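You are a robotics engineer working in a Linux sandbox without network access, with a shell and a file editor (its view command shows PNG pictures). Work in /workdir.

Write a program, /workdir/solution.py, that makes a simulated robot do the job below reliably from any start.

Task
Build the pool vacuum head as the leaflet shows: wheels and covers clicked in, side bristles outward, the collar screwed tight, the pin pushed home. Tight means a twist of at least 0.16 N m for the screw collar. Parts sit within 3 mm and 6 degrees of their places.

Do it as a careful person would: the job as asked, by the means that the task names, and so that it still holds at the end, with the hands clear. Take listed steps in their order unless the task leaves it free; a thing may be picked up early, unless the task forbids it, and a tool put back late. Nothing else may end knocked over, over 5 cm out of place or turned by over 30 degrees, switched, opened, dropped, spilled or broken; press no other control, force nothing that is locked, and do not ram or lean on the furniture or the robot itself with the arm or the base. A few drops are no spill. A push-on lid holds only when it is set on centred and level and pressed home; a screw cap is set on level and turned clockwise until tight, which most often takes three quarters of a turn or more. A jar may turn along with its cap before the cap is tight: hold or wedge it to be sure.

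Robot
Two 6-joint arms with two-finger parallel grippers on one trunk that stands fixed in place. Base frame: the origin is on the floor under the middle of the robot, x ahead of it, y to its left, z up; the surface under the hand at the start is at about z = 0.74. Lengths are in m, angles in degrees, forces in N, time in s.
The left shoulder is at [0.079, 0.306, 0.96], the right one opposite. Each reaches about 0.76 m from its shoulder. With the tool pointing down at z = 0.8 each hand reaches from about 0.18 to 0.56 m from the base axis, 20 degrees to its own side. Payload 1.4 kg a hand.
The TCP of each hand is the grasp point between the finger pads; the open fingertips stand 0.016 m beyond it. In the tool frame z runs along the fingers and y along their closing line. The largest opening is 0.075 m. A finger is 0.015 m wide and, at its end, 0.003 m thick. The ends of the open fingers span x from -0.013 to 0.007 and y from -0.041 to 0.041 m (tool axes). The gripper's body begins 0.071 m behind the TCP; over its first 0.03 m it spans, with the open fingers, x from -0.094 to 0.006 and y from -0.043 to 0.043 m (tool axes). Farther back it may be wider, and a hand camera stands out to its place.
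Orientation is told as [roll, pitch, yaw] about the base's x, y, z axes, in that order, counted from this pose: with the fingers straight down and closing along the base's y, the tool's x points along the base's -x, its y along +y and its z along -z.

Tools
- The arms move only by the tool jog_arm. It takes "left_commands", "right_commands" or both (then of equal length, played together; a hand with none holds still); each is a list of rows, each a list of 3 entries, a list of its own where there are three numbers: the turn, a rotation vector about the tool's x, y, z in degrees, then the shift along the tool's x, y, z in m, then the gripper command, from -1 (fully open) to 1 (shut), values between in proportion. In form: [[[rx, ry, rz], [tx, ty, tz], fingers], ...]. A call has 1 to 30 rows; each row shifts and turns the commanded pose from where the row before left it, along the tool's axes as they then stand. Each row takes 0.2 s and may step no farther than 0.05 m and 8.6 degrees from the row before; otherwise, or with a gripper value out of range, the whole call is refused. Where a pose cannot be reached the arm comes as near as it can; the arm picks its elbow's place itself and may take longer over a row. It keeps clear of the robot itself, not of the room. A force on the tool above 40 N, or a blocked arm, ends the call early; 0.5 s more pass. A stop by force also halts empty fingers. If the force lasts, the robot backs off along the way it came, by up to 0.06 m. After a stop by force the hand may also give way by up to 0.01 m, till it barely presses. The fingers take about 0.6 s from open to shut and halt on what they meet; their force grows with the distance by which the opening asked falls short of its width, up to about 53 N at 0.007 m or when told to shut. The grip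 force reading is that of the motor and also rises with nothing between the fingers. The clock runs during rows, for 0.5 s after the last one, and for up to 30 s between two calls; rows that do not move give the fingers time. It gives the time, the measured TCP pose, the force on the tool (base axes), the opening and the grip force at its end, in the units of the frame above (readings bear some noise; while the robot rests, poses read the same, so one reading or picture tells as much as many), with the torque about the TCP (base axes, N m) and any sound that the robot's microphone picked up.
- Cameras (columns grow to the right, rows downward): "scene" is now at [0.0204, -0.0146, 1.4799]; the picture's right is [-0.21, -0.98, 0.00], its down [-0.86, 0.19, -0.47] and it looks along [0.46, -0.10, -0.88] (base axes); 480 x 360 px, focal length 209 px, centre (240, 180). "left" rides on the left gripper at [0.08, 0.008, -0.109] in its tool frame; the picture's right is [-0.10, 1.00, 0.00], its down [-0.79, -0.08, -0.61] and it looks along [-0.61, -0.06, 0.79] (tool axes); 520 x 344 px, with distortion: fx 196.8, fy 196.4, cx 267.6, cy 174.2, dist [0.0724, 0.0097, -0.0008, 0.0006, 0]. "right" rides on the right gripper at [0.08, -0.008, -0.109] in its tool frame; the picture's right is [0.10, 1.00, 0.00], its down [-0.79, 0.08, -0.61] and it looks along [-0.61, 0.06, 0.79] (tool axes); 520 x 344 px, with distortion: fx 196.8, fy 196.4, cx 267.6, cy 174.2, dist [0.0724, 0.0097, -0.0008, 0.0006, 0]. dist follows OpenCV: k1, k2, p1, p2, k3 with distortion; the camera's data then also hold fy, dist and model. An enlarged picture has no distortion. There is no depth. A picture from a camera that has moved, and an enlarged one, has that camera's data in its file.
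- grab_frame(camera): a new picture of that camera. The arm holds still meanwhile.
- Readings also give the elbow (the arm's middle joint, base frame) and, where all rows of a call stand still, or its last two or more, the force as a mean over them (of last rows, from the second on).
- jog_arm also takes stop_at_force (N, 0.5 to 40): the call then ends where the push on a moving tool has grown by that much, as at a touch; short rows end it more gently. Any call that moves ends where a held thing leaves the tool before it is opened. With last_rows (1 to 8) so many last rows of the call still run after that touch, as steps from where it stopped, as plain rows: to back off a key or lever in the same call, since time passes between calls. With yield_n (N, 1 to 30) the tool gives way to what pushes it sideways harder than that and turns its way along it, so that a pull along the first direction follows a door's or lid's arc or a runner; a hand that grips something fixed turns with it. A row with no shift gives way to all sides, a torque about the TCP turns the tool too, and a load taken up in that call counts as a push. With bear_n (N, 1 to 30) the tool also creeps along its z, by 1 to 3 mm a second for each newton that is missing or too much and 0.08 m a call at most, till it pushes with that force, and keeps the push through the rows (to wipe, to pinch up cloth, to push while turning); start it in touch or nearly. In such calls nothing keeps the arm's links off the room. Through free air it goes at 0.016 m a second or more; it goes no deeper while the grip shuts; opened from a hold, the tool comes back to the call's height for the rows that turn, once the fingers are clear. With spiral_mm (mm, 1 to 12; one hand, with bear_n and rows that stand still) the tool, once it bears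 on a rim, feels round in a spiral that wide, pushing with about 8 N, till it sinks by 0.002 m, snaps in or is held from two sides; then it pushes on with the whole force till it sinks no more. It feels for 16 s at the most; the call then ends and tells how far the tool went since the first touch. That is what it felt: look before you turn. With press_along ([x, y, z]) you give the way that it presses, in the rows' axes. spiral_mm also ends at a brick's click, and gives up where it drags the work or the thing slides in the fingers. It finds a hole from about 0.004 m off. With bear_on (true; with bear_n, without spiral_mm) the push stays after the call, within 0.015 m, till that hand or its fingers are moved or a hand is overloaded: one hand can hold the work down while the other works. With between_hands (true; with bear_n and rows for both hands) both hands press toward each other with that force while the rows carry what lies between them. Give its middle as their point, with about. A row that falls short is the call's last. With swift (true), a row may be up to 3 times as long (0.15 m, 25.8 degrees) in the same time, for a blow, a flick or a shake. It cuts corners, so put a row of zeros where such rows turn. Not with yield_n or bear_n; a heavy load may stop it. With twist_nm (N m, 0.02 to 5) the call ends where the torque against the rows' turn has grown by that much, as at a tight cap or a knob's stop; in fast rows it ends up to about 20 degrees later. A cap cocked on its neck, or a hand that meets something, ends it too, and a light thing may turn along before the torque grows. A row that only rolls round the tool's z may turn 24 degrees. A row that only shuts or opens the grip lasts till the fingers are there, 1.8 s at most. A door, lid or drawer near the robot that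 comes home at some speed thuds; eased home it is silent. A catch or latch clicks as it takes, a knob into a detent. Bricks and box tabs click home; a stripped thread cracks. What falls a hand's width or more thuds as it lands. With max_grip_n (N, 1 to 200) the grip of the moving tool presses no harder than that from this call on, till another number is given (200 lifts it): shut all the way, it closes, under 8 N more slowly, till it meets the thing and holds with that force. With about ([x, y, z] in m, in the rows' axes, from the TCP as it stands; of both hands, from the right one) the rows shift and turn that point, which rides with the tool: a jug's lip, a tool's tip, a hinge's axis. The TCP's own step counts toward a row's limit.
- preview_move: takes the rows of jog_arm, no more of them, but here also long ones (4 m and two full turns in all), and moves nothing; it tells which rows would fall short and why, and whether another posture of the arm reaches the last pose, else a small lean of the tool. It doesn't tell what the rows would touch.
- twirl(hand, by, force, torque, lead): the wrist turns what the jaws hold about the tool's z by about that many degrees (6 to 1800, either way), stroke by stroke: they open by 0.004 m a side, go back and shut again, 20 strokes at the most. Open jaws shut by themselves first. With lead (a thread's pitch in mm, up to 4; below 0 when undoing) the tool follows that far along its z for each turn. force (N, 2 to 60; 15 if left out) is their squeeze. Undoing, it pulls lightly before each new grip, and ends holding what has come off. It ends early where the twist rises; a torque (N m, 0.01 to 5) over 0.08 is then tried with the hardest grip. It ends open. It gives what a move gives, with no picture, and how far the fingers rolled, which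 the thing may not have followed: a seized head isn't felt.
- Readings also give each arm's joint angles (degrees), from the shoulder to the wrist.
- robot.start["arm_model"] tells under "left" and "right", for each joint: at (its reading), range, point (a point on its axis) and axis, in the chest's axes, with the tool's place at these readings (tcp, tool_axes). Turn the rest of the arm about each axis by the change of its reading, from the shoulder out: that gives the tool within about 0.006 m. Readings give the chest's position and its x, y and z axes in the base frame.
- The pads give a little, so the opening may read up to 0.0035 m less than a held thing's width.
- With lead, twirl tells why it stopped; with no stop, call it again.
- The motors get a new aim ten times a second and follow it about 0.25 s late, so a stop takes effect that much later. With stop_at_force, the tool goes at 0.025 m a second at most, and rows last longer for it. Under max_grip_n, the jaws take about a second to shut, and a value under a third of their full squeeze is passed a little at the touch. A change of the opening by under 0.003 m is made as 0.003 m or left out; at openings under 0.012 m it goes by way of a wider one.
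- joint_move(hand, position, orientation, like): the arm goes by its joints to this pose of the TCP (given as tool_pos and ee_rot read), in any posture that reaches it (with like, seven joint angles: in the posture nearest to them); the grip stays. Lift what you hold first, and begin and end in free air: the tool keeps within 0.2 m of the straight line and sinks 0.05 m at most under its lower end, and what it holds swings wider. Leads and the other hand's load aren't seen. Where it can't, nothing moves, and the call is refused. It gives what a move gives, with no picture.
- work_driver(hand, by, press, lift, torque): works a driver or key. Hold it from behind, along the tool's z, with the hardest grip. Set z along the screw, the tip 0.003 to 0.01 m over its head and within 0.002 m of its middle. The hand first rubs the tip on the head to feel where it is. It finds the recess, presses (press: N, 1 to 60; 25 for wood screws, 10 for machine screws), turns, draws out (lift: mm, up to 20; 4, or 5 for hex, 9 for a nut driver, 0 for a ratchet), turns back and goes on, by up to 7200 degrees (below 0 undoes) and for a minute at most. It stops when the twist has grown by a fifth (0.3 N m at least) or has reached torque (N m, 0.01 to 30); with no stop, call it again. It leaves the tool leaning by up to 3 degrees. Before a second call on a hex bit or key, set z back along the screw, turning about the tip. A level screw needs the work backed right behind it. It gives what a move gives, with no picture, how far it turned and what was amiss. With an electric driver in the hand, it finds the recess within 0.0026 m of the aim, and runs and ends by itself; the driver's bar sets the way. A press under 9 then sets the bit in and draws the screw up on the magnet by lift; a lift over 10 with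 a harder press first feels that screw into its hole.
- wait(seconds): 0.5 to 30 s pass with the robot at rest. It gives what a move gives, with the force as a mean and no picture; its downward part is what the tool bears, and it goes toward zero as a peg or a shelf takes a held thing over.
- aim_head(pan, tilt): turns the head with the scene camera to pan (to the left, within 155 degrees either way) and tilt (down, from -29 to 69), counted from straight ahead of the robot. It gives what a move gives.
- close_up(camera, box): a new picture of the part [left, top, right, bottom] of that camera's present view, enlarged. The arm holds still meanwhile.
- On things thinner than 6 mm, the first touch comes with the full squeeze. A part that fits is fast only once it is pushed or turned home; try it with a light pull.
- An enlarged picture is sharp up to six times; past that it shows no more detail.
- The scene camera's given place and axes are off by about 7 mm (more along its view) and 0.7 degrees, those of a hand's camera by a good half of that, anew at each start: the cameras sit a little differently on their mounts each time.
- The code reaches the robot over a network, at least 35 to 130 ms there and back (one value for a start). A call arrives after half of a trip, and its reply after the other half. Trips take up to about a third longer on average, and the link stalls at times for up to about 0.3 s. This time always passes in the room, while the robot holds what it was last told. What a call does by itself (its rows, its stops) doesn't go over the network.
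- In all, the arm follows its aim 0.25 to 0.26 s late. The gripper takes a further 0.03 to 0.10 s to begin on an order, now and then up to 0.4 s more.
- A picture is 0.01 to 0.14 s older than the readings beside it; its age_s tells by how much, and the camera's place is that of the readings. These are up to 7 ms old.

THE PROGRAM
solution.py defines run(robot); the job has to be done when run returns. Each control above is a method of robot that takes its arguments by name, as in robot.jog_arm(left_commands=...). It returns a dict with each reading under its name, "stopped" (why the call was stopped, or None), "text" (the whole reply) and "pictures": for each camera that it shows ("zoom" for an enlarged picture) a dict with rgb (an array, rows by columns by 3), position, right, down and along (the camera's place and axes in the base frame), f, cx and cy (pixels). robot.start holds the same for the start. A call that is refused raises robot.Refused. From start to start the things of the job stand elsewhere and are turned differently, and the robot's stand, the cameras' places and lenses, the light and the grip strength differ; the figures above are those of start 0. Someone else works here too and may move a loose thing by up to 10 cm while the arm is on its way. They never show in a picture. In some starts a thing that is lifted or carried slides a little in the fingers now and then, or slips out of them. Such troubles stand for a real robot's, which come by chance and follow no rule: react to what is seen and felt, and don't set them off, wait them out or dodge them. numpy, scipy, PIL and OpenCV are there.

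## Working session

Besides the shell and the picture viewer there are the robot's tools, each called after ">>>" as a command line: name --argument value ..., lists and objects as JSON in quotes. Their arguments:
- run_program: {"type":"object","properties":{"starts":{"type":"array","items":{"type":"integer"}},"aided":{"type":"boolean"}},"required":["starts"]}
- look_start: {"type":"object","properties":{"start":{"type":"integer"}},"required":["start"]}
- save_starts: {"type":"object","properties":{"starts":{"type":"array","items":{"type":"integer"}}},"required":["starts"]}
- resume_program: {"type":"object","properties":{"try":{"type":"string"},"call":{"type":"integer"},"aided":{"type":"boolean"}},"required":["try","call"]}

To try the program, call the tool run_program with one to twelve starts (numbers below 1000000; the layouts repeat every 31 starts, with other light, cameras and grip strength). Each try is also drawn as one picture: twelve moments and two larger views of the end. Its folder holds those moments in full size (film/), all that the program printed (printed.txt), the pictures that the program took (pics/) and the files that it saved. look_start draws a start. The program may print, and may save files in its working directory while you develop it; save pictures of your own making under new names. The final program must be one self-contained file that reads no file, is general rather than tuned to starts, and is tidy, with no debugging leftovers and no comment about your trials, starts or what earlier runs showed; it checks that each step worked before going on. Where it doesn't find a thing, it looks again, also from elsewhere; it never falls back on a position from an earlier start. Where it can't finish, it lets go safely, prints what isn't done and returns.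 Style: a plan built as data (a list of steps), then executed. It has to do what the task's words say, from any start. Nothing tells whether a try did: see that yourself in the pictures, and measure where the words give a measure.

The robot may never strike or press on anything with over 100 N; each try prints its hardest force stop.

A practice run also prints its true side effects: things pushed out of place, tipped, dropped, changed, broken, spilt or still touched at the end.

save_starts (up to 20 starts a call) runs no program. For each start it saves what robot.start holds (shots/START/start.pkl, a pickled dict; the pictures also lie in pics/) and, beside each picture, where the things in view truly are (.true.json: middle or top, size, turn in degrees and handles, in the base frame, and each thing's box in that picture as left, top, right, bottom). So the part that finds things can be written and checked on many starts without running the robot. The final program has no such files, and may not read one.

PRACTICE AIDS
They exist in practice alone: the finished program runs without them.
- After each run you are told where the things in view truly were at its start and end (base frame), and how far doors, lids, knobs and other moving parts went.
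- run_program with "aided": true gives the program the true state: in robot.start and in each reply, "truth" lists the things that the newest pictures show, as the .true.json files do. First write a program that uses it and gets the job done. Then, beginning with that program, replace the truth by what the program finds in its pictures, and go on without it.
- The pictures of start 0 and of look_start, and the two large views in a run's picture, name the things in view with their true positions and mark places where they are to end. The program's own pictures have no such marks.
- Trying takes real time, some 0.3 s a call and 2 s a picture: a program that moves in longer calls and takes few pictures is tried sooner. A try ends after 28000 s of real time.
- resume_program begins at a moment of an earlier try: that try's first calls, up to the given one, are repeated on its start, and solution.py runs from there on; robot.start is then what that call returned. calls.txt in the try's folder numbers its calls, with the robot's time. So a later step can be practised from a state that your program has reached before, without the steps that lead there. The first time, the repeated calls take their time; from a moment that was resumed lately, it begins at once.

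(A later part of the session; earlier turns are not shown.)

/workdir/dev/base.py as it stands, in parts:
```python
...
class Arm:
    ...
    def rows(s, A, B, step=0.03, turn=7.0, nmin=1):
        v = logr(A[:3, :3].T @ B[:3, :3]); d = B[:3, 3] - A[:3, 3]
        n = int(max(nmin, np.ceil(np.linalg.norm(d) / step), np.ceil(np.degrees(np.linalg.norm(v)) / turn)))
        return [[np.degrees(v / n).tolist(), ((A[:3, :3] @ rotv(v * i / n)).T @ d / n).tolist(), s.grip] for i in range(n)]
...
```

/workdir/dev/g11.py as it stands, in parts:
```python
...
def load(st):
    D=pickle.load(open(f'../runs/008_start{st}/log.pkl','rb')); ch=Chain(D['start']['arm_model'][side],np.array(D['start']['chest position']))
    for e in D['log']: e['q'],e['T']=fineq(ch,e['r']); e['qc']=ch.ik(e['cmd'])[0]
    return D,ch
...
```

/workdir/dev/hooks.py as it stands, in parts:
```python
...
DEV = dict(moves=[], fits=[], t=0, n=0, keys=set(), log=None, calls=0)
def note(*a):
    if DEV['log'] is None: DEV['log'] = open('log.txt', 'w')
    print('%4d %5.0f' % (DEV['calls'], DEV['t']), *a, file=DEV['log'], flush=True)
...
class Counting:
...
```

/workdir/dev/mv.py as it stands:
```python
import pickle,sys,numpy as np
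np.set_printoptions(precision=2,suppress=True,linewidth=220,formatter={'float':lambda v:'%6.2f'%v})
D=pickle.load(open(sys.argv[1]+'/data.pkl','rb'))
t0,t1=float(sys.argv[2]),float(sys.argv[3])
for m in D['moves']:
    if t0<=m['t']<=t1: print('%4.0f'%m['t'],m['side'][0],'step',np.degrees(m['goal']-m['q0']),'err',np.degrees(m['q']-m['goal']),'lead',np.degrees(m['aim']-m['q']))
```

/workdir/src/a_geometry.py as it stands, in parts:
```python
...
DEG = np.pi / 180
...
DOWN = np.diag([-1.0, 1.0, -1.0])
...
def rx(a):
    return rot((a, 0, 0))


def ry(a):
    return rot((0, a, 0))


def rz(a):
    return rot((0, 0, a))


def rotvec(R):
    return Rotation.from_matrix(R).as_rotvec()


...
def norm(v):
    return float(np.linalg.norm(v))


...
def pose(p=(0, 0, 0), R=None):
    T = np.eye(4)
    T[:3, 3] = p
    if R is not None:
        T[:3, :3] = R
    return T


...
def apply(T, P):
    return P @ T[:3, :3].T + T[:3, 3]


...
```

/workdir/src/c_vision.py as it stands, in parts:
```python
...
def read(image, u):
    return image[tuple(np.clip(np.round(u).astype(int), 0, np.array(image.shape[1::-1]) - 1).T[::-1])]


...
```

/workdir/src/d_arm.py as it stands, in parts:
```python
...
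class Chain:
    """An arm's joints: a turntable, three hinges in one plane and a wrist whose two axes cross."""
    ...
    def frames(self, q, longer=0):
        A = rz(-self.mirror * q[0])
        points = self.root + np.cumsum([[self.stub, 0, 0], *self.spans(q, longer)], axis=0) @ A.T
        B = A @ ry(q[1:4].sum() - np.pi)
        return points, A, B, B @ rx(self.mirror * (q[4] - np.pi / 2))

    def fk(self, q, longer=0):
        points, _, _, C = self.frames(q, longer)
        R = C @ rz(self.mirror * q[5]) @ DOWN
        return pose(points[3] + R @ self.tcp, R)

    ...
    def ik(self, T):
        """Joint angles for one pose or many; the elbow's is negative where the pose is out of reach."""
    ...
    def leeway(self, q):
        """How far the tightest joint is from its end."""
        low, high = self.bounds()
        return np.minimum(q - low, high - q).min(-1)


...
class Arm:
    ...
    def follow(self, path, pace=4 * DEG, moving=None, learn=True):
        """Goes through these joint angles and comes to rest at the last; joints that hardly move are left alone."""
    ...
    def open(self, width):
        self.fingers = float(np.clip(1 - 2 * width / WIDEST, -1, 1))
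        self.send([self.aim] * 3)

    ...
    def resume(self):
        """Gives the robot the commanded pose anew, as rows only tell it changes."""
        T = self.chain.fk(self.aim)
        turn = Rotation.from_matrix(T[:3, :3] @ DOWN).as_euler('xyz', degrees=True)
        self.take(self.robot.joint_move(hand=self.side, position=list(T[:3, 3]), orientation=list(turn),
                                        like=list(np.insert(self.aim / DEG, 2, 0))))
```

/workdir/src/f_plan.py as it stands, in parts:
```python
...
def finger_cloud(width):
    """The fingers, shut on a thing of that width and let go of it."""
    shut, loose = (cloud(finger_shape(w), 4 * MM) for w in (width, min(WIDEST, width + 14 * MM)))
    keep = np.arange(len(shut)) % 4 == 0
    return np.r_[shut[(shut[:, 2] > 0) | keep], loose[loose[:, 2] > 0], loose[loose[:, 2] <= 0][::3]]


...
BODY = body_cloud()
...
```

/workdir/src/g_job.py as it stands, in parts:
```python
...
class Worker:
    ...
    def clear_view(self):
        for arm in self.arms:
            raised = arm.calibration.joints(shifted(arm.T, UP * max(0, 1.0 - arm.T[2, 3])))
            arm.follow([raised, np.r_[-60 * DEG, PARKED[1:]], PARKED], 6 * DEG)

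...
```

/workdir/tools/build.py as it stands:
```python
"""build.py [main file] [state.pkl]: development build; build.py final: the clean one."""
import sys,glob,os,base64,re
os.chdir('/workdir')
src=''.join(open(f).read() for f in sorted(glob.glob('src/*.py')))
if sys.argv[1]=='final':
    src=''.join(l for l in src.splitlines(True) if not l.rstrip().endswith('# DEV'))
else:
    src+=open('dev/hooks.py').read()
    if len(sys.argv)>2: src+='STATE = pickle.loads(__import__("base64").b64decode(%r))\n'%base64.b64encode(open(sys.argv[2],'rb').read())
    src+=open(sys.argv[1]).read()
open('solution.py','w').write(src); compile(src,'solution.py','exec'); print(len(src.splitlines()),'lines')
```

View /workdir/tmp/m.png

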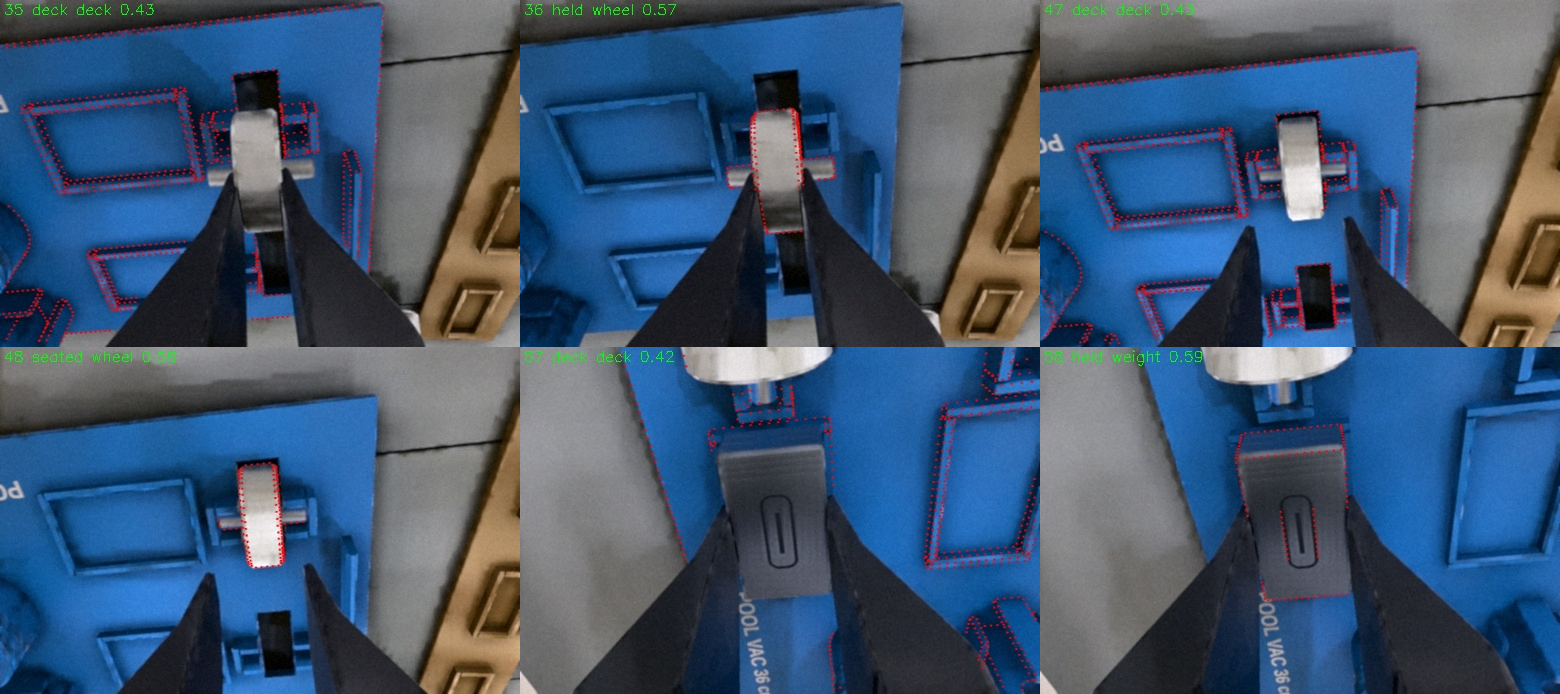

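View /workdir/runs/010_start31/film.png

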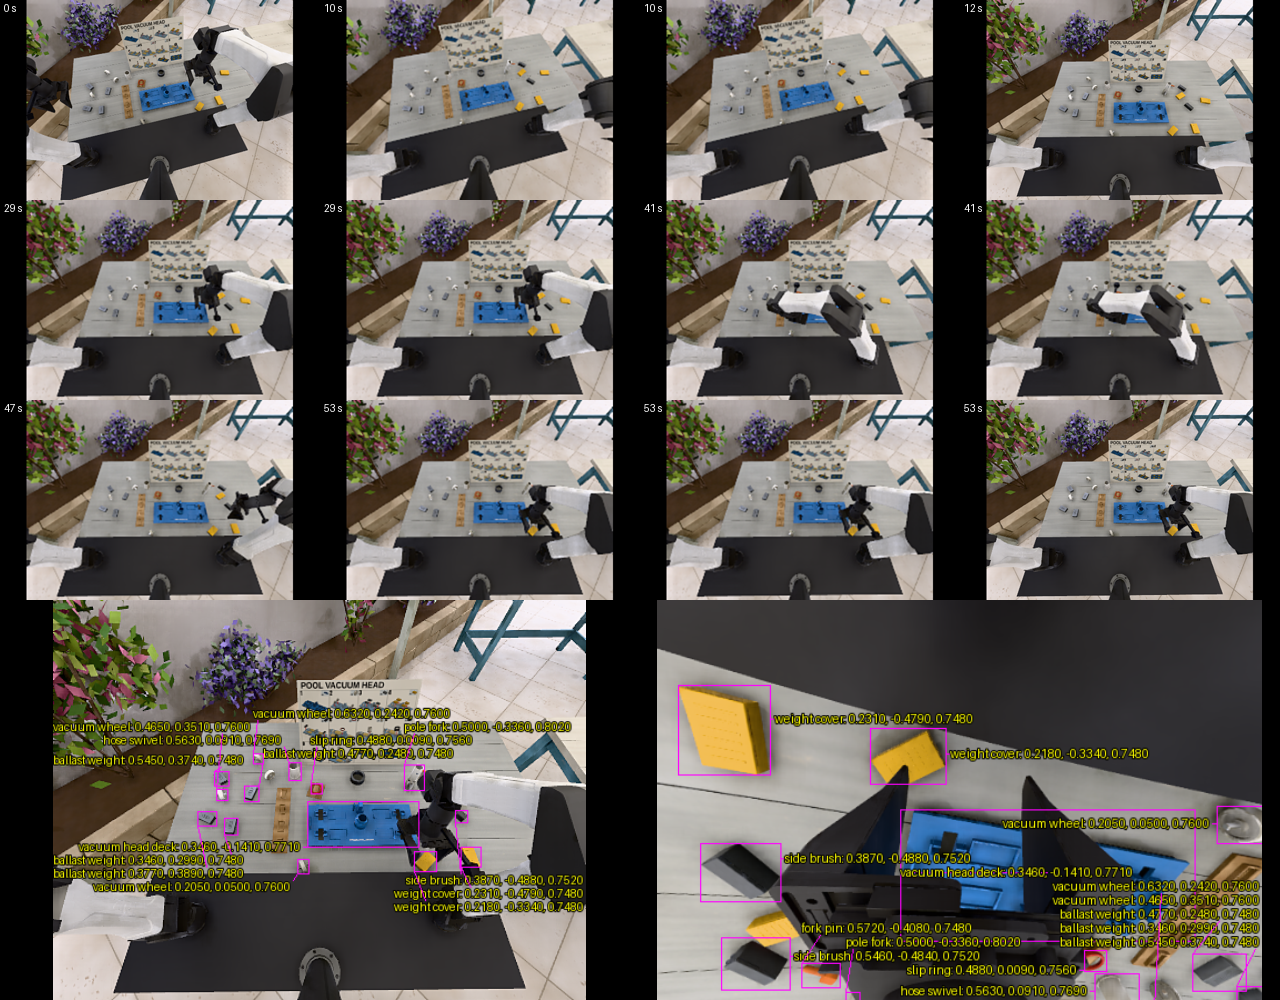

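```bash
cd /workdir; python dev/mv.py runs/010_start31 0 375; python - <<'E'
import pickle,numpy as np
D=pickle.load(open('/workdir/runs/010_start31/data.pkl','rb'))
np.set_printoptions(precision=1,suppress=True)
for m in D['moves']: print(m['t'],np.degrees(m['q']))
E
ls runs/010_start31 runs/010_start31/film; cat dev/base.py | head -60
```

```text
   5 l step [-87.58  -7.52   4.04  -3.39  -1.08  16.61] err [  0.08  -0.33  -0.01  -0.36  -0.26   0.38] lead [ -0.53  -1.16   0.93  -0.94  -0.84   0.62]
  10 r step [-109.18   1.99  -5.29  -0.98   0.25  -3.78] err [  0.38   0.39   2.28  -0.27   0.49  -0.12] lead [ -0.83   1.10  -1.36  -1.03  -0.75  -0.88]
  29 r step [115.33   3.51  13.98 -19.80   0.43  10.79] err [ -0.53   2.03  -1.51   0.11   0.09   0.08] lead [  0.83  -0.54   0.93  -1.41   1.01   0.92]
  41 r step [ 51.05  34.05 -35.04  23.89  27.85 -106.67] err [  0.30  -1.21   0.28  -0.36   0.14  -0.26] lead [  0.53   1.66  -1.66   1.62   0.96  -0.77]
  47 r step [-98.83 -20.72  30.19  -3.97 -63.55   0.43] err [ -0.29   0.01  -1.34  -0.35  -0.02   1.78] lead [ -0.54  -1.48   0.66  -1.06  -1.14  -0.86]
4.8 [-104.9   -0.3  105.    69.6   89.7    0.4]
10.2 [-104.6    0.4  107.3   69.7   90.5   -0.1]
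29.2 [ 10.2   5.9 119.8  50.   91.   10.8]
40.6 [ 61.7  38.8  85.1  73.5 119.1 -96. ]
47.2 [-37.5  18.  113.9  69.2  55.6 -93.8]
runs/010_start31:
calls.txt
data.pkl
film
film.png
log.txt
ov
pics
printed.txt
solution.py

runs/010_start31/film:
00_0s.png
01_10s.png
02_10s.png
03_12s.png
04_29s.png
05_29s.png
06_41s.png
07_41s.png
08_47s.png
09_53s.png
10_53s.png
11_53s.png
import pickle, time
import numpy as np
from scipy.spatial.transform import Rotation as Rot

DOWN = np.diag([-1.0, 1.0, -1.0])
JOINTS = [0, 1, 3, 4, 5, 6]

def rotv(v):
    v = np.asarray(v, float); a = np.linalg.norm(v)
    K = np.array([[0, -v[2], v[1]], [v[2], 0, -v[0]], [-v[1], v[0], 0]])
    if a < 1e-9: return np.eye(3) + K
    return np.eye(3) + np.sin(a) / a * K + (1 - np.cos(a)) / a ** 2 * K @ K
def logr(R): return Rot.from_matrix(R).as_rotvec()
def pose(p=(0,0,0), R=None):
    T = np.eye(4); T[:3, 3] = p
    if R is not None: T[:3, :3] = R
    return T
def inv(T): return pose(-T[:3, :3].T @ T[:3, 3], T[:3, :3].T)
def rpy(r): return Rot.from_euler('xyz', r, degrees=True).as_matrix() @ DOWN
def to_rpy(R): return Rot.from_matrix(R @ DOWN).as_euler('xyz', degrees=True)

def Rx(a): return rotv([a, 0, 0])
def Ry(a): return rotv([0, a, 0])
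def Rz(a): return rotv([0, 0, a])
def wrap(a): return (a + np.pi) % (2 * np.pi) - np.pi

class Chain:
    """An arm's joints: a turntable, three hinges in one plane and a wrist whose two axes cross."""
    def __init__(s, m, chest):
        q = np.radians(m['at'])[JOINTS]; s.lim = np.radians(m['range'])[JOINTS]
        pt = np.array(m['point'])[JOINTS] + chest; ax = np.array(m['axis'])[JOINTS]
        s.m = -np.sign(ax[0, 2]); s.root = np.array([pt[0, 0], pt[0, 1], pt[1, 2]])
        W = pt[4] + ax[4] * (ax[4] @ (pt[5] - pt[4]))
        out = Rz(-s.m * q[0])[:, 0]; k = np.diff([[out @ (p - s.root), p[2] - s.root[2]] for p in (s.root, *pt[1:4], W)], axis=0)
        s.r0 = k[0, 0]; s.L = np.hypot(*k[1:].T); s.bend = np.arctan2(*k[2]) - q[1] - q[2]
        s.tcp = np.array(m['tool_axes']) @ (np.array(m['tcp']) + chest - W)
    def fk(s, q, jac=False):
        A = Rz(-s.m * q[0]); a = np.cumsum(q[1:4]) + [0, s.bend, 0]
        P = s.root + np.cumsum([[s.r0, 0, 0], *(np.c_[np.sin(a), 0 * a, np.cos(a)] * s.L[:, None])], axis=0) @ A.T
        B = A @ Ry(a[2] - np.pi); C = B @ Rx(s.m * (q[4] - np.pi / 2)); R = C @ Rz(s.m * q[5]) @ DOWN
        T = pose(P[3] + R @ s.tcp, R)
        if not jac: return T
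        ax = np.array([[0, 0, -s.m], A[:, 1], A[:, 1], A[:, 1], s.m * B[:, 0], s.m * C[:, 2]])
        return T, np.vstack([np.cross(ax, T[:3, 3] - np.array([s.root, *P, P[3]])).T, ax.T])
    def ik(s, T):
        """Joint angles for a tool pose, and how far (rad) the tightest joint is from its end."""
        W = T[:3, 3] - T[:3, :3] @ s.tcp - s.root; psi = np.arctan2(W[1], W[0])
        M = Rz(-psi) @ T[:3, :3] @ DOWN
        pitch = np.arctan2(M[0, 2], M[2, 2]) + np.pi; side = -np.arcsin(np.clip(M[1, 2], -1, 1)); roll = np.arctan2(M[1, 0], M[1, 1])
        r = np.hypot(W[0], W[1]) - s.r0 - s.L[2] * np.sin(pitch); z = W[2] - s.L[2] * np.cos(pitch)
        c = (r * r + z * z - s.L[0] ** 2 - s.L[1] ** 2) / (2 * s.L[0] * s.L[1]); e = np.arccos(np.clip(c, -1, 1))
        q2 = np.arctan2(r, z) - np.arctan2(s.L[1] * np.sin(e), s.L[0] + s.L[1] * np.cos(e)); q3 = e - s.bend
        q = np.array([-s.m * psi, q2, q3, wrap(pitch - q2 - q3), np.pi / 2 + s.m * side, s.m * roll])
        return q, min((q - s.lim[:, 0]).min(), (s.lim[:, 1] - q).min(), e - 0.2 if c < 1 else -0.2 - (c - 1))

class Arm:
    def __init__(s, robot, side):
        s.robot = robot; s.side = side; st = robot.start
        s.chain = Chain(st['arm_model'][side], np.array(st['chest position']))
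        s.take(st); s.cmd = s.T.copy(); s.grip = -1.0
```

```bash
cd /workdir; cat > dev/probe1.py <<'E'
def run(robot):
    robot = Counting(robot); DEV['start'] = robot.start
    w = DEV['w'] = Worker(robot)
    for a in w.arms: a.resume()
    w.clear_view()
    rng = np.random.default_rng(int(abs(robot.start['head pan, tilt'][0]) * 10))
    arm = w.arms[1]
    arm.follow([np.array([20, 25, 75, 75, 90, 0]) * DEG], 6 * DEG)
    out = []; n = 0
    while len(out) < 700:
        p = np.array([rng.uniform(0.15, 0.36), rng.uniform(-0.55, 0.25), rng.uniform(0.76, 1.0)])
        T = pose(p, rz(rng.uniform(-np.pi, np.pi)) @ ry(-rng.uniform(-35, 55) * DEG) @ rx(rng.uniform(-10, 10) * DEG) @ DOWN)
        q = arm.chain.ik(T)
        if arm.chain.leeway(q) < 0 or abs(q[0]) > 100 * DEG: continue
        A = arm.chain.fk(arm.aim); rows = []
        for qq in np.linspace(arm.aim, q, 5)[1:]:
            B = arm.chain.fk(qq)
            rows.append([list(rotvec(A[:3, :3].T @ B[:3, :3]) / DEG), list((B - A)[:3, 3] @ A[:3, :3]), -1]); A = B
        r = robot.preview_move(right_commands=rows)
        out.append((q, T, r['text']))
        if 'body' in r['text'] and n < 3 or len(out) < 2: n += 1; note(r)
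    pickle.dump(dict(out=out, model=robot.start['arm_model'], chest=robot.start['chest position'], q0=arm.aim), open('probe.pkl', 'wb'))
E
python tools/build.py dev/probe1.py
```

```text
1720 lines
```

>>> run_program --starts '[31,33]'

```text
start 31: the program ran to its end; ended at 82 s after 705 calls; force stops 0; side effects: none; picture: runs/011_start31/film.png
truly, at the start (base frame, m): vacuum head deck middle [0.346, -0.141, 0.771], turned -90.0 degrees; ballast weight middle [0.545, 0.374, 0.748], turned 38.0 degrees; ballast weight middle [0.346, 0.299, 0.748], turned -3.0 degrees; ballast weight middle [0.477, 0.248, 0.748], turned -17.0 degrees; ballast weight middle [0.377, 0.389, 0.748], turned -115.0 degrees; side brush middle [0.387, -0.488, 0.752], turned -52.0 degrees; side brush middle [0.546, -0.484, 0.752], turned -46.0 degrees; slip ring middle [0.488, 0.009, 0.756], turned -107.0 degrees; hose swivel middle [0.563, 0.091, 0.769], turned 89.0 degrees; pole fork middle [0.5, -0.336, 0.802], turned -109.0 degrees; vacuum wheel middle [0.205, 0.05, 0.76], turned 114.0 degrees; weight cover middle [0.432, -0.62, 0.748], turned 76.0 degrees; vacuum wheel middle [0.465, 0.351, 0.76], turned -73.0 degrees; weight cover middle [0.231, -0.479, 0.748], turned 1.0 degrees; vacuum wheel middle [0.632, 0.242, 0.76], turned -27.0 degrees; weight cover middle [0.218, -0.334, 0.748], turned 130.0 degrees
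truly, at the end (base frame, m): vacuum head deck middle [0.346, -0.141, 0.771], turned -90.0 degrees; ballast weight middle [0.545, 0.374, 0.748], turned 38.0 degrees; ballast weight middle [0.346, 0.299, 0.748], turned -3.0 degrees; ballast weight middle [0.477, 0.248, 0.748], turned -17.0 degrees; ballast weight middle [0.377, 0.389, 0.748], turned -115.0 degrees; side brush middle [0.387, -0.488, 0.752], turned -52.0 degrees; side brush middle [0.546, -0.484, 0.752], turned -46.0 degrees; slip ring middle [0.488, 0.009, 0.756], turned -107.0 degrees; hose swivel middle [0.563, 0.091, 0.769], turned 89.0 degrees; pole fork middle [0.5, -0.336, 0.802], turned -109.0 degrees; fork pin middle [0.572, -0.408, 0.748], turned 64.0 degrees; vacuum wheel middle [0.205, 0.05, 0.76], turned 114.0 degrees; vacuum wheel middle [0.465, 0.351, 0.76], turned -73.0 degrees; vacuum wheel middle [0.632, 0.242, 0.76], turned -27.0 degrees; weight cover middle [0.218, -0.334, 0.748], turned 130.0 degrees; vacuum wheel middle [0.549, 0.184, 0.76], turned 42.0 degrees

start 33: the program ran to its end; ended at 49 s after 705 calls; force stops 0; side effects: none; picture: runs/011_start33/film.png
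truly, at the start (base frame, m): vacuum head deck middle [0.346, -0.071, 0.771], turned -90.0 degrees; ballast weight middle [0.584, 0.265, 0.748], turned 121.0 degrees; ballast weight middle [0.32, 0.473, 0.748], turned -127.0 degrees; ballast weight middle [0.539, 0.38, 0.748], turned 68.0 degrees; ballast weight middle [0.268, 0.358, 0.748], turned 47.0 degrees; side brush middle [0.243, -0.505, 0.752], turned 28.0 degrees; side brush middle [0.429, -0.388, 0.752], turned -74.0 degrees; slip ring middle [0.52, 0.076, 0.756], turned -86.0 degrees; hose swivel middle [0.462, -0.308, 0.769], turned 166.0 degrees; pole fork middle [0.49, -0.239, 0.802], turned -92.0 degrees; fork pin middle [0.268, -0.318, 0.748], turned -120.0 degrees; vacuum wheel middle [0.435, 0.118, 0.757], turned 174.0 degrees; weight cover middle [0.592, -0.356, 0.748], turned -43.0 degrees; vacuum wheel middle [0.524, 0.194, 0.76], turned -147.0 degrees; weight cover middle [0.338, -0.418, 0.748], turned 49.0 degrees; vacuum wheel middle [0.396, 0.386, 0.76], turned -111.0 degrees
truly, at the end (base frame, m): vacuum head deck middle [0.346, -0.071, 0.771], turned -90.0 degrees; ballast weight middle [0.584, 0.265, 0.748], turned 121.0 degrees; ballast weight middle [0.32, 0.473, 0.748], turned -127.0 degrees; ballast weight middle [0.539, 0.38, 0.748], turned 68.0 degrees; ballast weight middle [0.268, 0.358, 0.748], turned 47.0 degrees; side brush middle [0.429, -0.388, 0.752], turned -74.0 degrees; slip ring middle [0.52, 0.076, 0.756], turned -86.0 degrees; hose swivel middle [0.462, -0.308, 0.769], turned 166.0 degrees; pole fork middle [0.49, -0.239, 0.802], turned -92.0 degrees; fork pin middle [0.268, -0.318, 0.748], turned -120.0 degrees; vacuum wheel middle [0.435, 0.118, 0.757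], turned 174.0 degrees; weight cover middle [0.592, -0.356, 0.748], turned -43.0 degrees; vacuum wheel middle [0.524, 0.194, 0.76], turned -147.0 degrees; weight cover middle [0.338, -0.418, 0.748], turned 49.0 degrees; vacuum wheel middle [0.396, 0.386, 0.76], turned -111.0 degrees; weight cover middle [0.381, -0.491, 0.748], turned -38.0 degrees
```

```bash
cd /workdir; cat runs/011_start31/log.txt | cut -c1-700; cat dev/lib2.py; cat > dev/i1.py <<'E'
exec(open('/workdir/dev/lib2.py').read())
import pickle,re,collections
np.set_printoptions(precision=0,suppress=True,linewidth=200)
out=[]
for s in (31,33):
    D=pickle.load(open('/workdir/runs/011_start%d/probe.pkl'%s,'rb')); out+=D['out']
c=collections.Counter(re.sub(r'[-\d.]+','#',t)[:200] for q,T,t in out)
for k,v in c.most_common(8): print(v,k)
E
python dev/i1.py
```

```text
   3     6 KEYS {"left joints allow a turn about the tool's z of": '[120.0, -120.0]'}
   4    12 KEYS {"right joints allow a turn about the tool's z of": '[120.0, -120.0]'}
   6    18 {'stopped': None, 'text': 'every row is in reach', 'every row is in reach': '', 'pictures': {}}
  11    18 {'stopped': None, 'text': "right hand would fall short: row 4 (row 4: the arm would meet the robot's body; short by 0.04 m and 23.0 degrees; no clear posture reaches the last pose from here)", 'right hand would fall short': "row 4 (row 4: the arm would meet the robot's body; short by 0.04 m and 23.0 degrees; no clear posture reaches the last pose from here)", 'pictures': {}}
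  20    18 {'stopped': None, 'text': "right hand would fall short: row 4 (row 4: the arm would meet the robot's body; short by 0.077 m and 11.0 degrees; no clear posture reaches the last pose from here)", 'right hand would fall short': "row 4 (row 4: the arm would meet the robot's body; short by 0.077 m and 11.0 degrees; no clear posture reaches the last pose from here)", 'pictures': {}}
import os,pickle,glob,sys,time
_d=os.path.dirname(os.path.abspath(__file__))
for _f in sorted(glob.glob(os.path.join(_d,'../src/*.py'))): exec(compile(open(_f).read(),_f,'exec'))
exec(open(os.path.join(_d,'draw.py')).read())
def dev_reply(*a): pass
dev_move=dev_fit=note=dev_reply
np.set_printoptions(precision=2,suppress=True,linewidth=200)
def mosaic0(D):
    t=D['tiles']; w=D['wide']; out=[]
    for k,z in enumerate(t):
        x,y=k%4*120,100+k//4*90; a=w['rgb'][y:y+90,x:x+120].astype(np.float32); b=cv2.resize(z['rgb'],(120,90),interpolation=cv2.INTER_AREA).astype(np.float32)
        out.append(np.clip(z['rgb']*np.median((a+5)/(b+5),(0,1)),0,255).astype(np.uint8))
    return dict(t[0],rgb=np.vstack([np.hstack(out[:4]),np.hstack(out[4:])]))
1140 every row is in reach
122 right hand would fall short: row # (row #: the arm would meet the robot's body; short by # m and # degrees; no clear posture reaches the last pose from here)
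119 right hand would fall short: row # (row #: the arm would meet the robot's body; short by # m and # degrees; no clear posture reaches the last pose from here; it does with the tool turned by [#, #, #] 
16 right hand would fall short: row #, # (row #: the arm would meet the robot's body; short by # m and # degrees; no clear posture reaches the last pose from here)
2 right hand would fall short: row # (row #: the arm would meet the other arm; short by # m and # degrees; no clear posture reaches the last pose from here; it does with the tool turned by [#, #, #] deg
1 right hand would fall short: row #, # (row #: the arm would meet the robot's body; short by # m and # degrees; no clear posture reaches the last pose from here; it does with the tool turned by [#, #, 
```

```bash
cd /workdir; cat > dev/i1.py <<'E'
exec(open('/workdir/dev/lib2.py').read())
np.set_printoptions(precision=0,suppress=True,linewidth=200)
out=[]
for s in (31,33):
    D=pickle.load(open('/workdir/runs/011_start%d/probe.pkl'%s,'rb')); out+=D['out']
ch=Chain(D['model']['right'],np.array(D['chest']))
print(ch.root*1e3,ch.lengths*1e3,ch.stub*1e3,ch.tcp*1e3, np.degrees(ch.limits))
def seg(P,a,b):
    t=np.clip((P-a)@(b-a)/((b-a)@(b-a)),0,1); return np.linalg.norm(P-a-t[:,None]*(b-a),axis=1).min()
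F=[];Y=[]
pts=np.r_[BODY,finger_cloud(0.075)[::4]]
for q,T,t in out:
    P=apply(T,pts); J=ch.frames(q)[0]
    fore=np.r_[np.linspace(J[1],J[2],8),np.linspace(J[2],J[3],4)]
    ped=np.linalg.norm(np.maximum(np.c_[P[:,0]-.145,abs(P[:,1])-.43,P[:,2]-.895],0),axis=1).min()
    F.append([ped,seg(P,ch.root-[0,0,.08],ch.root),seg(P,J[0],J[1]),seg(P,np.array([-.03,0,.9]),np.array([-.03,0,1.5])),seg(fore,np.array([-.03,0,.9]),np.array([-.03,0,1.5])),seg(P,J[1],J[2])]+list(q/DEG/1e3)); Y.append('body' in t)
F=np.array(F)*1e3;Y=np.array(Y)
print(Y.mean())
for j,n in enumerate('ped base upper post forepost fore'.split()):
    print(n,'free: min',np.percentile(F[~Y,j],[0,1,5]),'hit:',np.percentile(F[Y,j],[5,50,95,100]))
ok=(F[:,0]>5)
print('hits with ped>5',(Y&ok).sum(),'free',(~Y&ok).sum())
for f in sorted(F[Y&ok].tolist())[::2][:60]: print(np.array(f))
E
python dev/i1.py
```

```text
[  60. -300.  960.] [264. 252.  74.] 19.974385722492197 [ 44.  -0. 166.] [[-148.  -88.    2.  -88.    2. -118.]
 [ 173.  118.  175.   88.  178.  118.]]
0.18428571428571427
ped free: min [0. 0. 0.] hit: [ 0.  0. 21. 94.]
base free: min [41. 67. 94.] hit: [ 28. 124. 399. 455.]
upper free: min [38. 51. 74.] hit: [ 19. 118. 256. 278.]
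post free: min [ 22.  86. 138.] hit: [103. 213. 410. 466.]
forepost free: min [ 63. 133. 178.] hit: [121. 252. 347. 451.]
fore free: min [22. 23. 25.] hit: [25. 38. 41. 42.]
hits with ped>5 50 free 1061
[  5. 220. 215. 192. 240.  33.  57.  20. 139. -13.  63. -26.]
[  5. 120. 130. 407. 333.  36. -35.   1. 151.  31.  68. -78.]
[  6. 119. 105. 353. 290.  32. -26. -12. 160.  18. 118.  65.]
[  7. 108. 103. 261. 301.  36.  33.  -2. 159.  24. 114. -70.]
[  8. 126. 120. 368. 353.  41. -38.   6. 158.  13.  93.  68.]
[  8. 362. 241. 208. 179.  36.  72.  54.  83.  52. 114. -71.]
[   9.  213.  193.  213.  277.   35.   45.   18.  135.   29.   66. -105.]
[ 10. 205. 167. 197. 206.  39.  66.  39. 107.  51. 102. -21.]
[ 11. 116. 102. 343. 375.  33. -22.  15. 165.  -3.  63.  97.]
[  12.   64.   45.  310.  300.   40.   -0.  -43.  151.   63.   98. -105.]
[ 14. 102. 101. 336. 293.  29. -21. -12. 155.  38.  58. -94.]
[  14.   80.   60.  285.  313.   40.   14.  -23.  140.   74.   84. -115.]
[ 15.  18.   1. 324. 268.  40. -22. -23. 151.  46.  82. -11.]
[ 15.  92.  79. 295. 308.  36.  31.  25. 139.  40. 110. -21.]
[ 16. 121. 120. 279. 307.  31.  28.  10. 156.  24. 120. -80.]
[  18.  148.  135.  243.  310.   25.   25.    4.  144.   42.   50. -111.]
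[ 18.  41.  27. 205. 280.  23.  50. -51. 152.  74. 137.  87.]
[ 20.  26.  15. 288. 308.  37.   6. -60. 157.  45.  74. -25.]
[ 21.  46.  38. 241. 309.  41.   7. -33. 152.  46.  88.  26.]
[ 32.   7.   2. 269. 298.  37.  -1. -73. 150.  64.  74. -16.]
[ 37.  30.  22. 232. 282.  28.  64. -68. 149.  69. 124.  52.]
[ 39.  30.  11. 319. 247.  40. -22. -41. 151.  41.  84.  -4.]
[ 43.  58.  39. 244. 293.  37.  -5. -23. 133.  82.  87.  49.]
[ 51.  23.  11. 237. 272.  23. -13. -63. 145.  79.  39. -68.]
[ 62.  48.  27. 299. 296.  41.  -3. -38. 138.  62.  90.  -2.]
```

```bash
cd /workdir; cat >> dev/i1.py <<'E'
print()
for (q,T,t),f,y in zip(out,F,Y):
    if y and f[0]>2 and min(f[1],f[2])>70:
        P=apply(T,pts); d=np.maximum(np.c_[P[:,0]-.145,abs(P[:,1])-.43,P[:,2]-.895],0); i=np.linalg.norm(d,axis=1).argmin()
        J=ch.frames(q)[0]
        print('%3.0f'%f[0],pts[i]*1e3,P[i]*1e3,'J4',J[2]*1e3,'W',J[3]*1e3,re.findall(r'short by [\d.]+',t)[0])
print('free though inside')
for (q,T,t),f,y in zip(out,F,Y):
    if not y and f[0]<.1:
        P=apply(T,pts); d=np.max(np.c_[P[:,0]-.145,abs(P[:,1])-.43,P[:,2]-.895],1); i=d.argmin()
        print('%3.0f'%(d[i]*1e3),pts[i]*1e3,P[i]*1e3)
E
sed -i 's/^for f in sorted(F.*$//; 1a import re' dev/i1.py; python dev/i1.py | tail -n +11
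```

```text
 10 [  1.  58. -54.] [155. -58. 831.] J4 [214.  40. 998.] W [206.  22. 927.] short by 0.017
  9 [-94.  47. -68.] [ 154. -105.  873.] J4 [ 250. -113. 1020.] W [ 248. -114.  946.] short by 0.016
  4 [-52.  51. -66.] [148. 224. 897.] J4 [ 196.  176. 1063.] W [202. 197. 993.] short by 0.016
 13 [  97.  -23. -128.] [ 158. -262.  857.] J4 [ 200. -318. 1046.] W [ 223. -322.  976.] short by 0.01
  5 [  8.  58. -49.] [ 150. -257.  895.] J4 [ 178. -211. 1094.] W [ 186. -205. 1021.] short by 0.004
  8 [ -94.   47. -100.] [153.  83. 823.] J4 [198. 123. 977.] W [194. 113. 904.] short by 0.012
  5 [ 66.  23. -95.] [ 134. -435.  860.] J4 [ 218. -411. 1036.] W [ 215. -409.  962.] short by 0.009
 15 [  8.  57. -41.] [ 160. -252.  823.] J4 [ 279. -166.  980.] W [ 254. -182.  912.] short by 0.007
  9 [  8.  58. -49.] [ 154. -203.  856.] J4 [ 179. -279. 1035.] W [ 207. -274.  966.] short by 0.008
  6 [  8. -60. -50.] [ 151. -383.  842.] J4 [ 191. -364. 1042.] W [ 207. -372.  971.] short by 0.022
 11 [ -94.  -47. -100.] [ 156. -388.  857.] J4 [ 204. -402. 1013.] W [ 203. -401.  939.] short by 0.008
 22 [  8.  58. -49.] [167. 191. 810.] J4 [ 220.  158. 1004.] W [230. 186. 936.] short by 0.004
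 19 [ -94.  -47. -100.] [ 164. -423.  889.] J4 [ 215. -425. 1047.] W [ 211. -422.  973.] short by 0.003
 15 [  8.  58. -49.] [ 160. -341.  838.] J4 [ 263. -272.  997.] W [ 249. -274.  924.] short by 0.009
 17 [ -94.   47. -100.] [162. 161. 829.] J4 [215. 184. 982.] W [206. 157. 914.] short by 0.011
 18 [-58.  42. -50.] [ 163. -173.  893.] J4 [ 259. -209. 1047.] W [ 247. -215.  974.] short by 0.007
  7 [-48.  42. -38.] [152. -66. 893.] J4 [ 234.  -25. 1076.] W [ 226.  -37. 1003.] short by 0.008
  7 [ -94.   47. -100.] [152. -68. 880.] J4 [ 186. -128. 1022.] W [ 193. -119.  949.] short by 0.019
  8 [-60. -50. -66.] [ 153. -420.  830.] J4 [ 198. -407. 1005.] W [ 202. -410.  931.] short by 0.021
 16 [ -94.   47. -100.] [ 161. -227.  846.] J4 [ 223. -213.  999.] W [ 213. -218.  925.] short by 0.012
  7 [ -94.   47. -100.] [ 152. -204.  861.] J4 [ 195. -212. 1021.] W [ 193. -213.  947.] short by 0.018
 14 [  8. -60. -50.] [ 159. -343.  858.] J4 [ 258. -381. 1035.] W [ 248. -377.  962.] short by 0.005
  3 [-94.  47. -68.] [ 147. -147.  898.] J4 [ 174. -218. 1065.] W [ 187. -209.  992.] short by 0.013
  8 [  97.  -23. -128.] [153. -17. 861.] J4 [ 242.  -55. 1047.] W [243. -55. 973.] short by 0.003
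  4 [  8.  58. -49.] [ 149. -111.  802.] J4 [ 179. -205.  965.] W [ 215. -176.  908.] short by 0.022
 14 [  1.  57. -66.] [ 159. -324.  874.] J4 [ 209. -357. 1057.] W [ 208. -356.  983.] short by 0.006
  4 [ 8. 40. 16.] [ 149. -101.  803.] J4 [ 251. -109. 1045.] W [ 242. -118.  972.] short by 0.017
 21 [ -94.   47. -100.] [166. 111. 875.] J4 [ 213.  143. 1029.] W [202. 111. 963.] short by 0.005
  3 [-81. -47. -68.] [ 145. -433.  828.] J4 [ 188. -459. 1004.] W [ 190. -462.  930.] short by 0.032
 12 [-94.  47. -68.] [157. 195. 879.] J4 [253. 137. 998.] W [259. 152. 926.] short by 0.018
  3 [-60. -50. -66.] [ 148. -419.  866.] J4 [ 214. -443. 1035.] W [ 206. -435.  962.] short by 0.023
  5 [-30. -51. -48.] [ 150. -423.  897.] J4 [ 195. -437. 1091.] W [ 197. -439. 1017.] short by 0.013
  5 [  8.  58. -49.] [150. -19. 820.] J4 [199. -88. 998.] W [222. -54. 936.] short by 0.022
  4 [ -94.   47. -100.] [ 149. -175.  866.] J4 [ 210. -167. 1020.] W [ 200. -175.  947.] short by 0.022
 11 [ -94.  -47. -100.] [ 156. -348.  814.] J4 [ 200. -357.  970.] W [ 204. -358.  897.] short by 0.003
 18 [ -94.   47. -100.] [163. 155. 872.] J4 [ 217.  189. 1018.] W [217. 187. 944.] short by 0.003
 15 [ -94.   47. -100.] [ 160. -118.  880.] J4 [ 218. -154. 1015.] W [ 227. -146.  942.] short by 0.013
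  4 [ 8. 40. 16.] [ 149. -146.  782.] J4 [ 337. -111.  959.] W [ 303. -134.  898.] short by 0.01
free though inside
-10 [  97.   23. -103.] [ 135. -416.  873.]
 -2 [ 8. 40. 16.] [143.  36. 887.]
-22 [  97.    0. -128.] [123.  22. 873.]
-10 [-50. -41. -37.] [128. 228. 885.]
  0 [  97.   23. -128.] [145.  39. 863.]
-16 [ 97. -23. -95.] [ 76. -71. 879.]
-46 [ 97.  23. -95.] [ 99. 126. 848.]
 -5 [-2. 40. 16.] [140.  37. 870.]
 -1 [ 82. -23. -95.] [ 143. -101.  894.]
-15 [-7. 41.  7.] [130. -53. 878.]
-12 [  97.  -23. -128.] [133.  94. 876.]
 -0 [  8. -60. -66.] [ 135. -430.  888.]
 -4 [ 8. 40. 16.] [141.  74. 888.]
-29 [  97.   23. -103.] [ 116. -295.  858.]
-25 [ 8. 40. 16.] [ 120. -108.  864.]
-17 [ 8. 42.  5.] [128. -38. 878.]
-22 [ 97.  23. -95.] [ 66. 109. 873.]
 -8 [-94.  47. -68.] [ 137. -212.  882.]
-31 [ 97. -23. -95.] [108. -10. 864.]
-18 [  97.  -23. -103.] [127. -85. 862.]
 -4 [-94.  47. -68.] [ 141. -111.  889.]
 -4 [-58.  42. -50.] [141.  49. 891.]
-11 [ 97. -12. -95.] [133. 106. 884.]
-11 [ 8. 40. 16.] [124. 124. 884.]
 -1 [ 97.  23. -95.] [144.  96. 888.]
 -0 [  8.  57. -41.] [145. 175. 892.]
 -5 [ 97. -23. -95.] [ 87. -77. 890.]
 -8 [  97.    0. -128.] [ 137. -422.  766.]
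 -1 [  6.  47. -17.] [ 144. -266.  892.]
-12 [ 97.  23. -95.] [124. 192. 883.]
 -8 [-94.  47. -68.] [ 110. -245.  887.]
 -7 [ 8. 40. 16.] [ 128. -264.  888.]
-12 [  97.  -23. -103.] [ 133. -148.  882.]
 -6 [-14.  41.   4.] [ 138. -424.  869.]
 -3 [  8. -60. -50.] [ 121. -427.  888.]
-14 [  97.   12. -120.] [ 129. -229.  881.]
 -8 [-36.  38. -20.] [ 134. -153.  887.]
 -3 [ 8. 42.  2.] [141.  17. 892.]
-28 [ 8. 40. 16.] [117. -54. 867.]
 -1 [  97.  -23. -120.] [ 144. -357.  893.]
-12 [  97.  -23. -103.] [ 131. -118.  883.]
-11 [  97.   23. -120.] [127. 160. 884.]
 -9 [ 97.  23. -95.] [123. -45. 886.]
-13 [  8. -41.  12.] [ 129. -139.  882.]
 -3 [ 97. -23. -95.] [ 125. -370.  892.]
 -8 [  97.   23. -128.] [137. 204. 885.]
 -4 [-94.  47. -68.] [140. -62. 891.]
-23 [ 8. 40. 16.] [118. -35. 872.]
-11 [ 97. -12. -95.] [ 132. -417.  884.]
-22 [  8. -42.   5.] [123. -63. 871.]
-11 [ 82.  23. -95.] [  93. -415.  884.]
 -5 [ 97.  12. -95.] [135.  76. 890.]
 -1 [  97.   23. -120.] [  93. -429.  890.]
-45 [ 97. -23. -95.] [ 73.  79. 850.]
-21 [-2. 41. 13.] [124. 126. 868.]
 -1 [-48.  42. -38.] [142.  49. 894.]
-15 [  97.  -23. -103.] [ 129. -248.  880.]
 -5 [  8. -41.  12.] [140.  93. 874.]
  0 [  8. -42.   2.] [ 145. -249.  894.]
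-22 [  97.   23. -120.] [ 123. -163.  871.]
-11 [-16.  38.   2.] [ 132. -233.  884.]
-17 [-14.  41.   4.] [ 128. -175.  872.]
-19 [-2. 38. 16.] [ 124. -139.  876.]
 -5 [-2. 38. 16.] [138. 112. 890.]
 -1 [ 8. 42.  2.] [ 144. -275.  882.]
 -3 [-37.  44. -26.] [ 142. -424.  889.]
```

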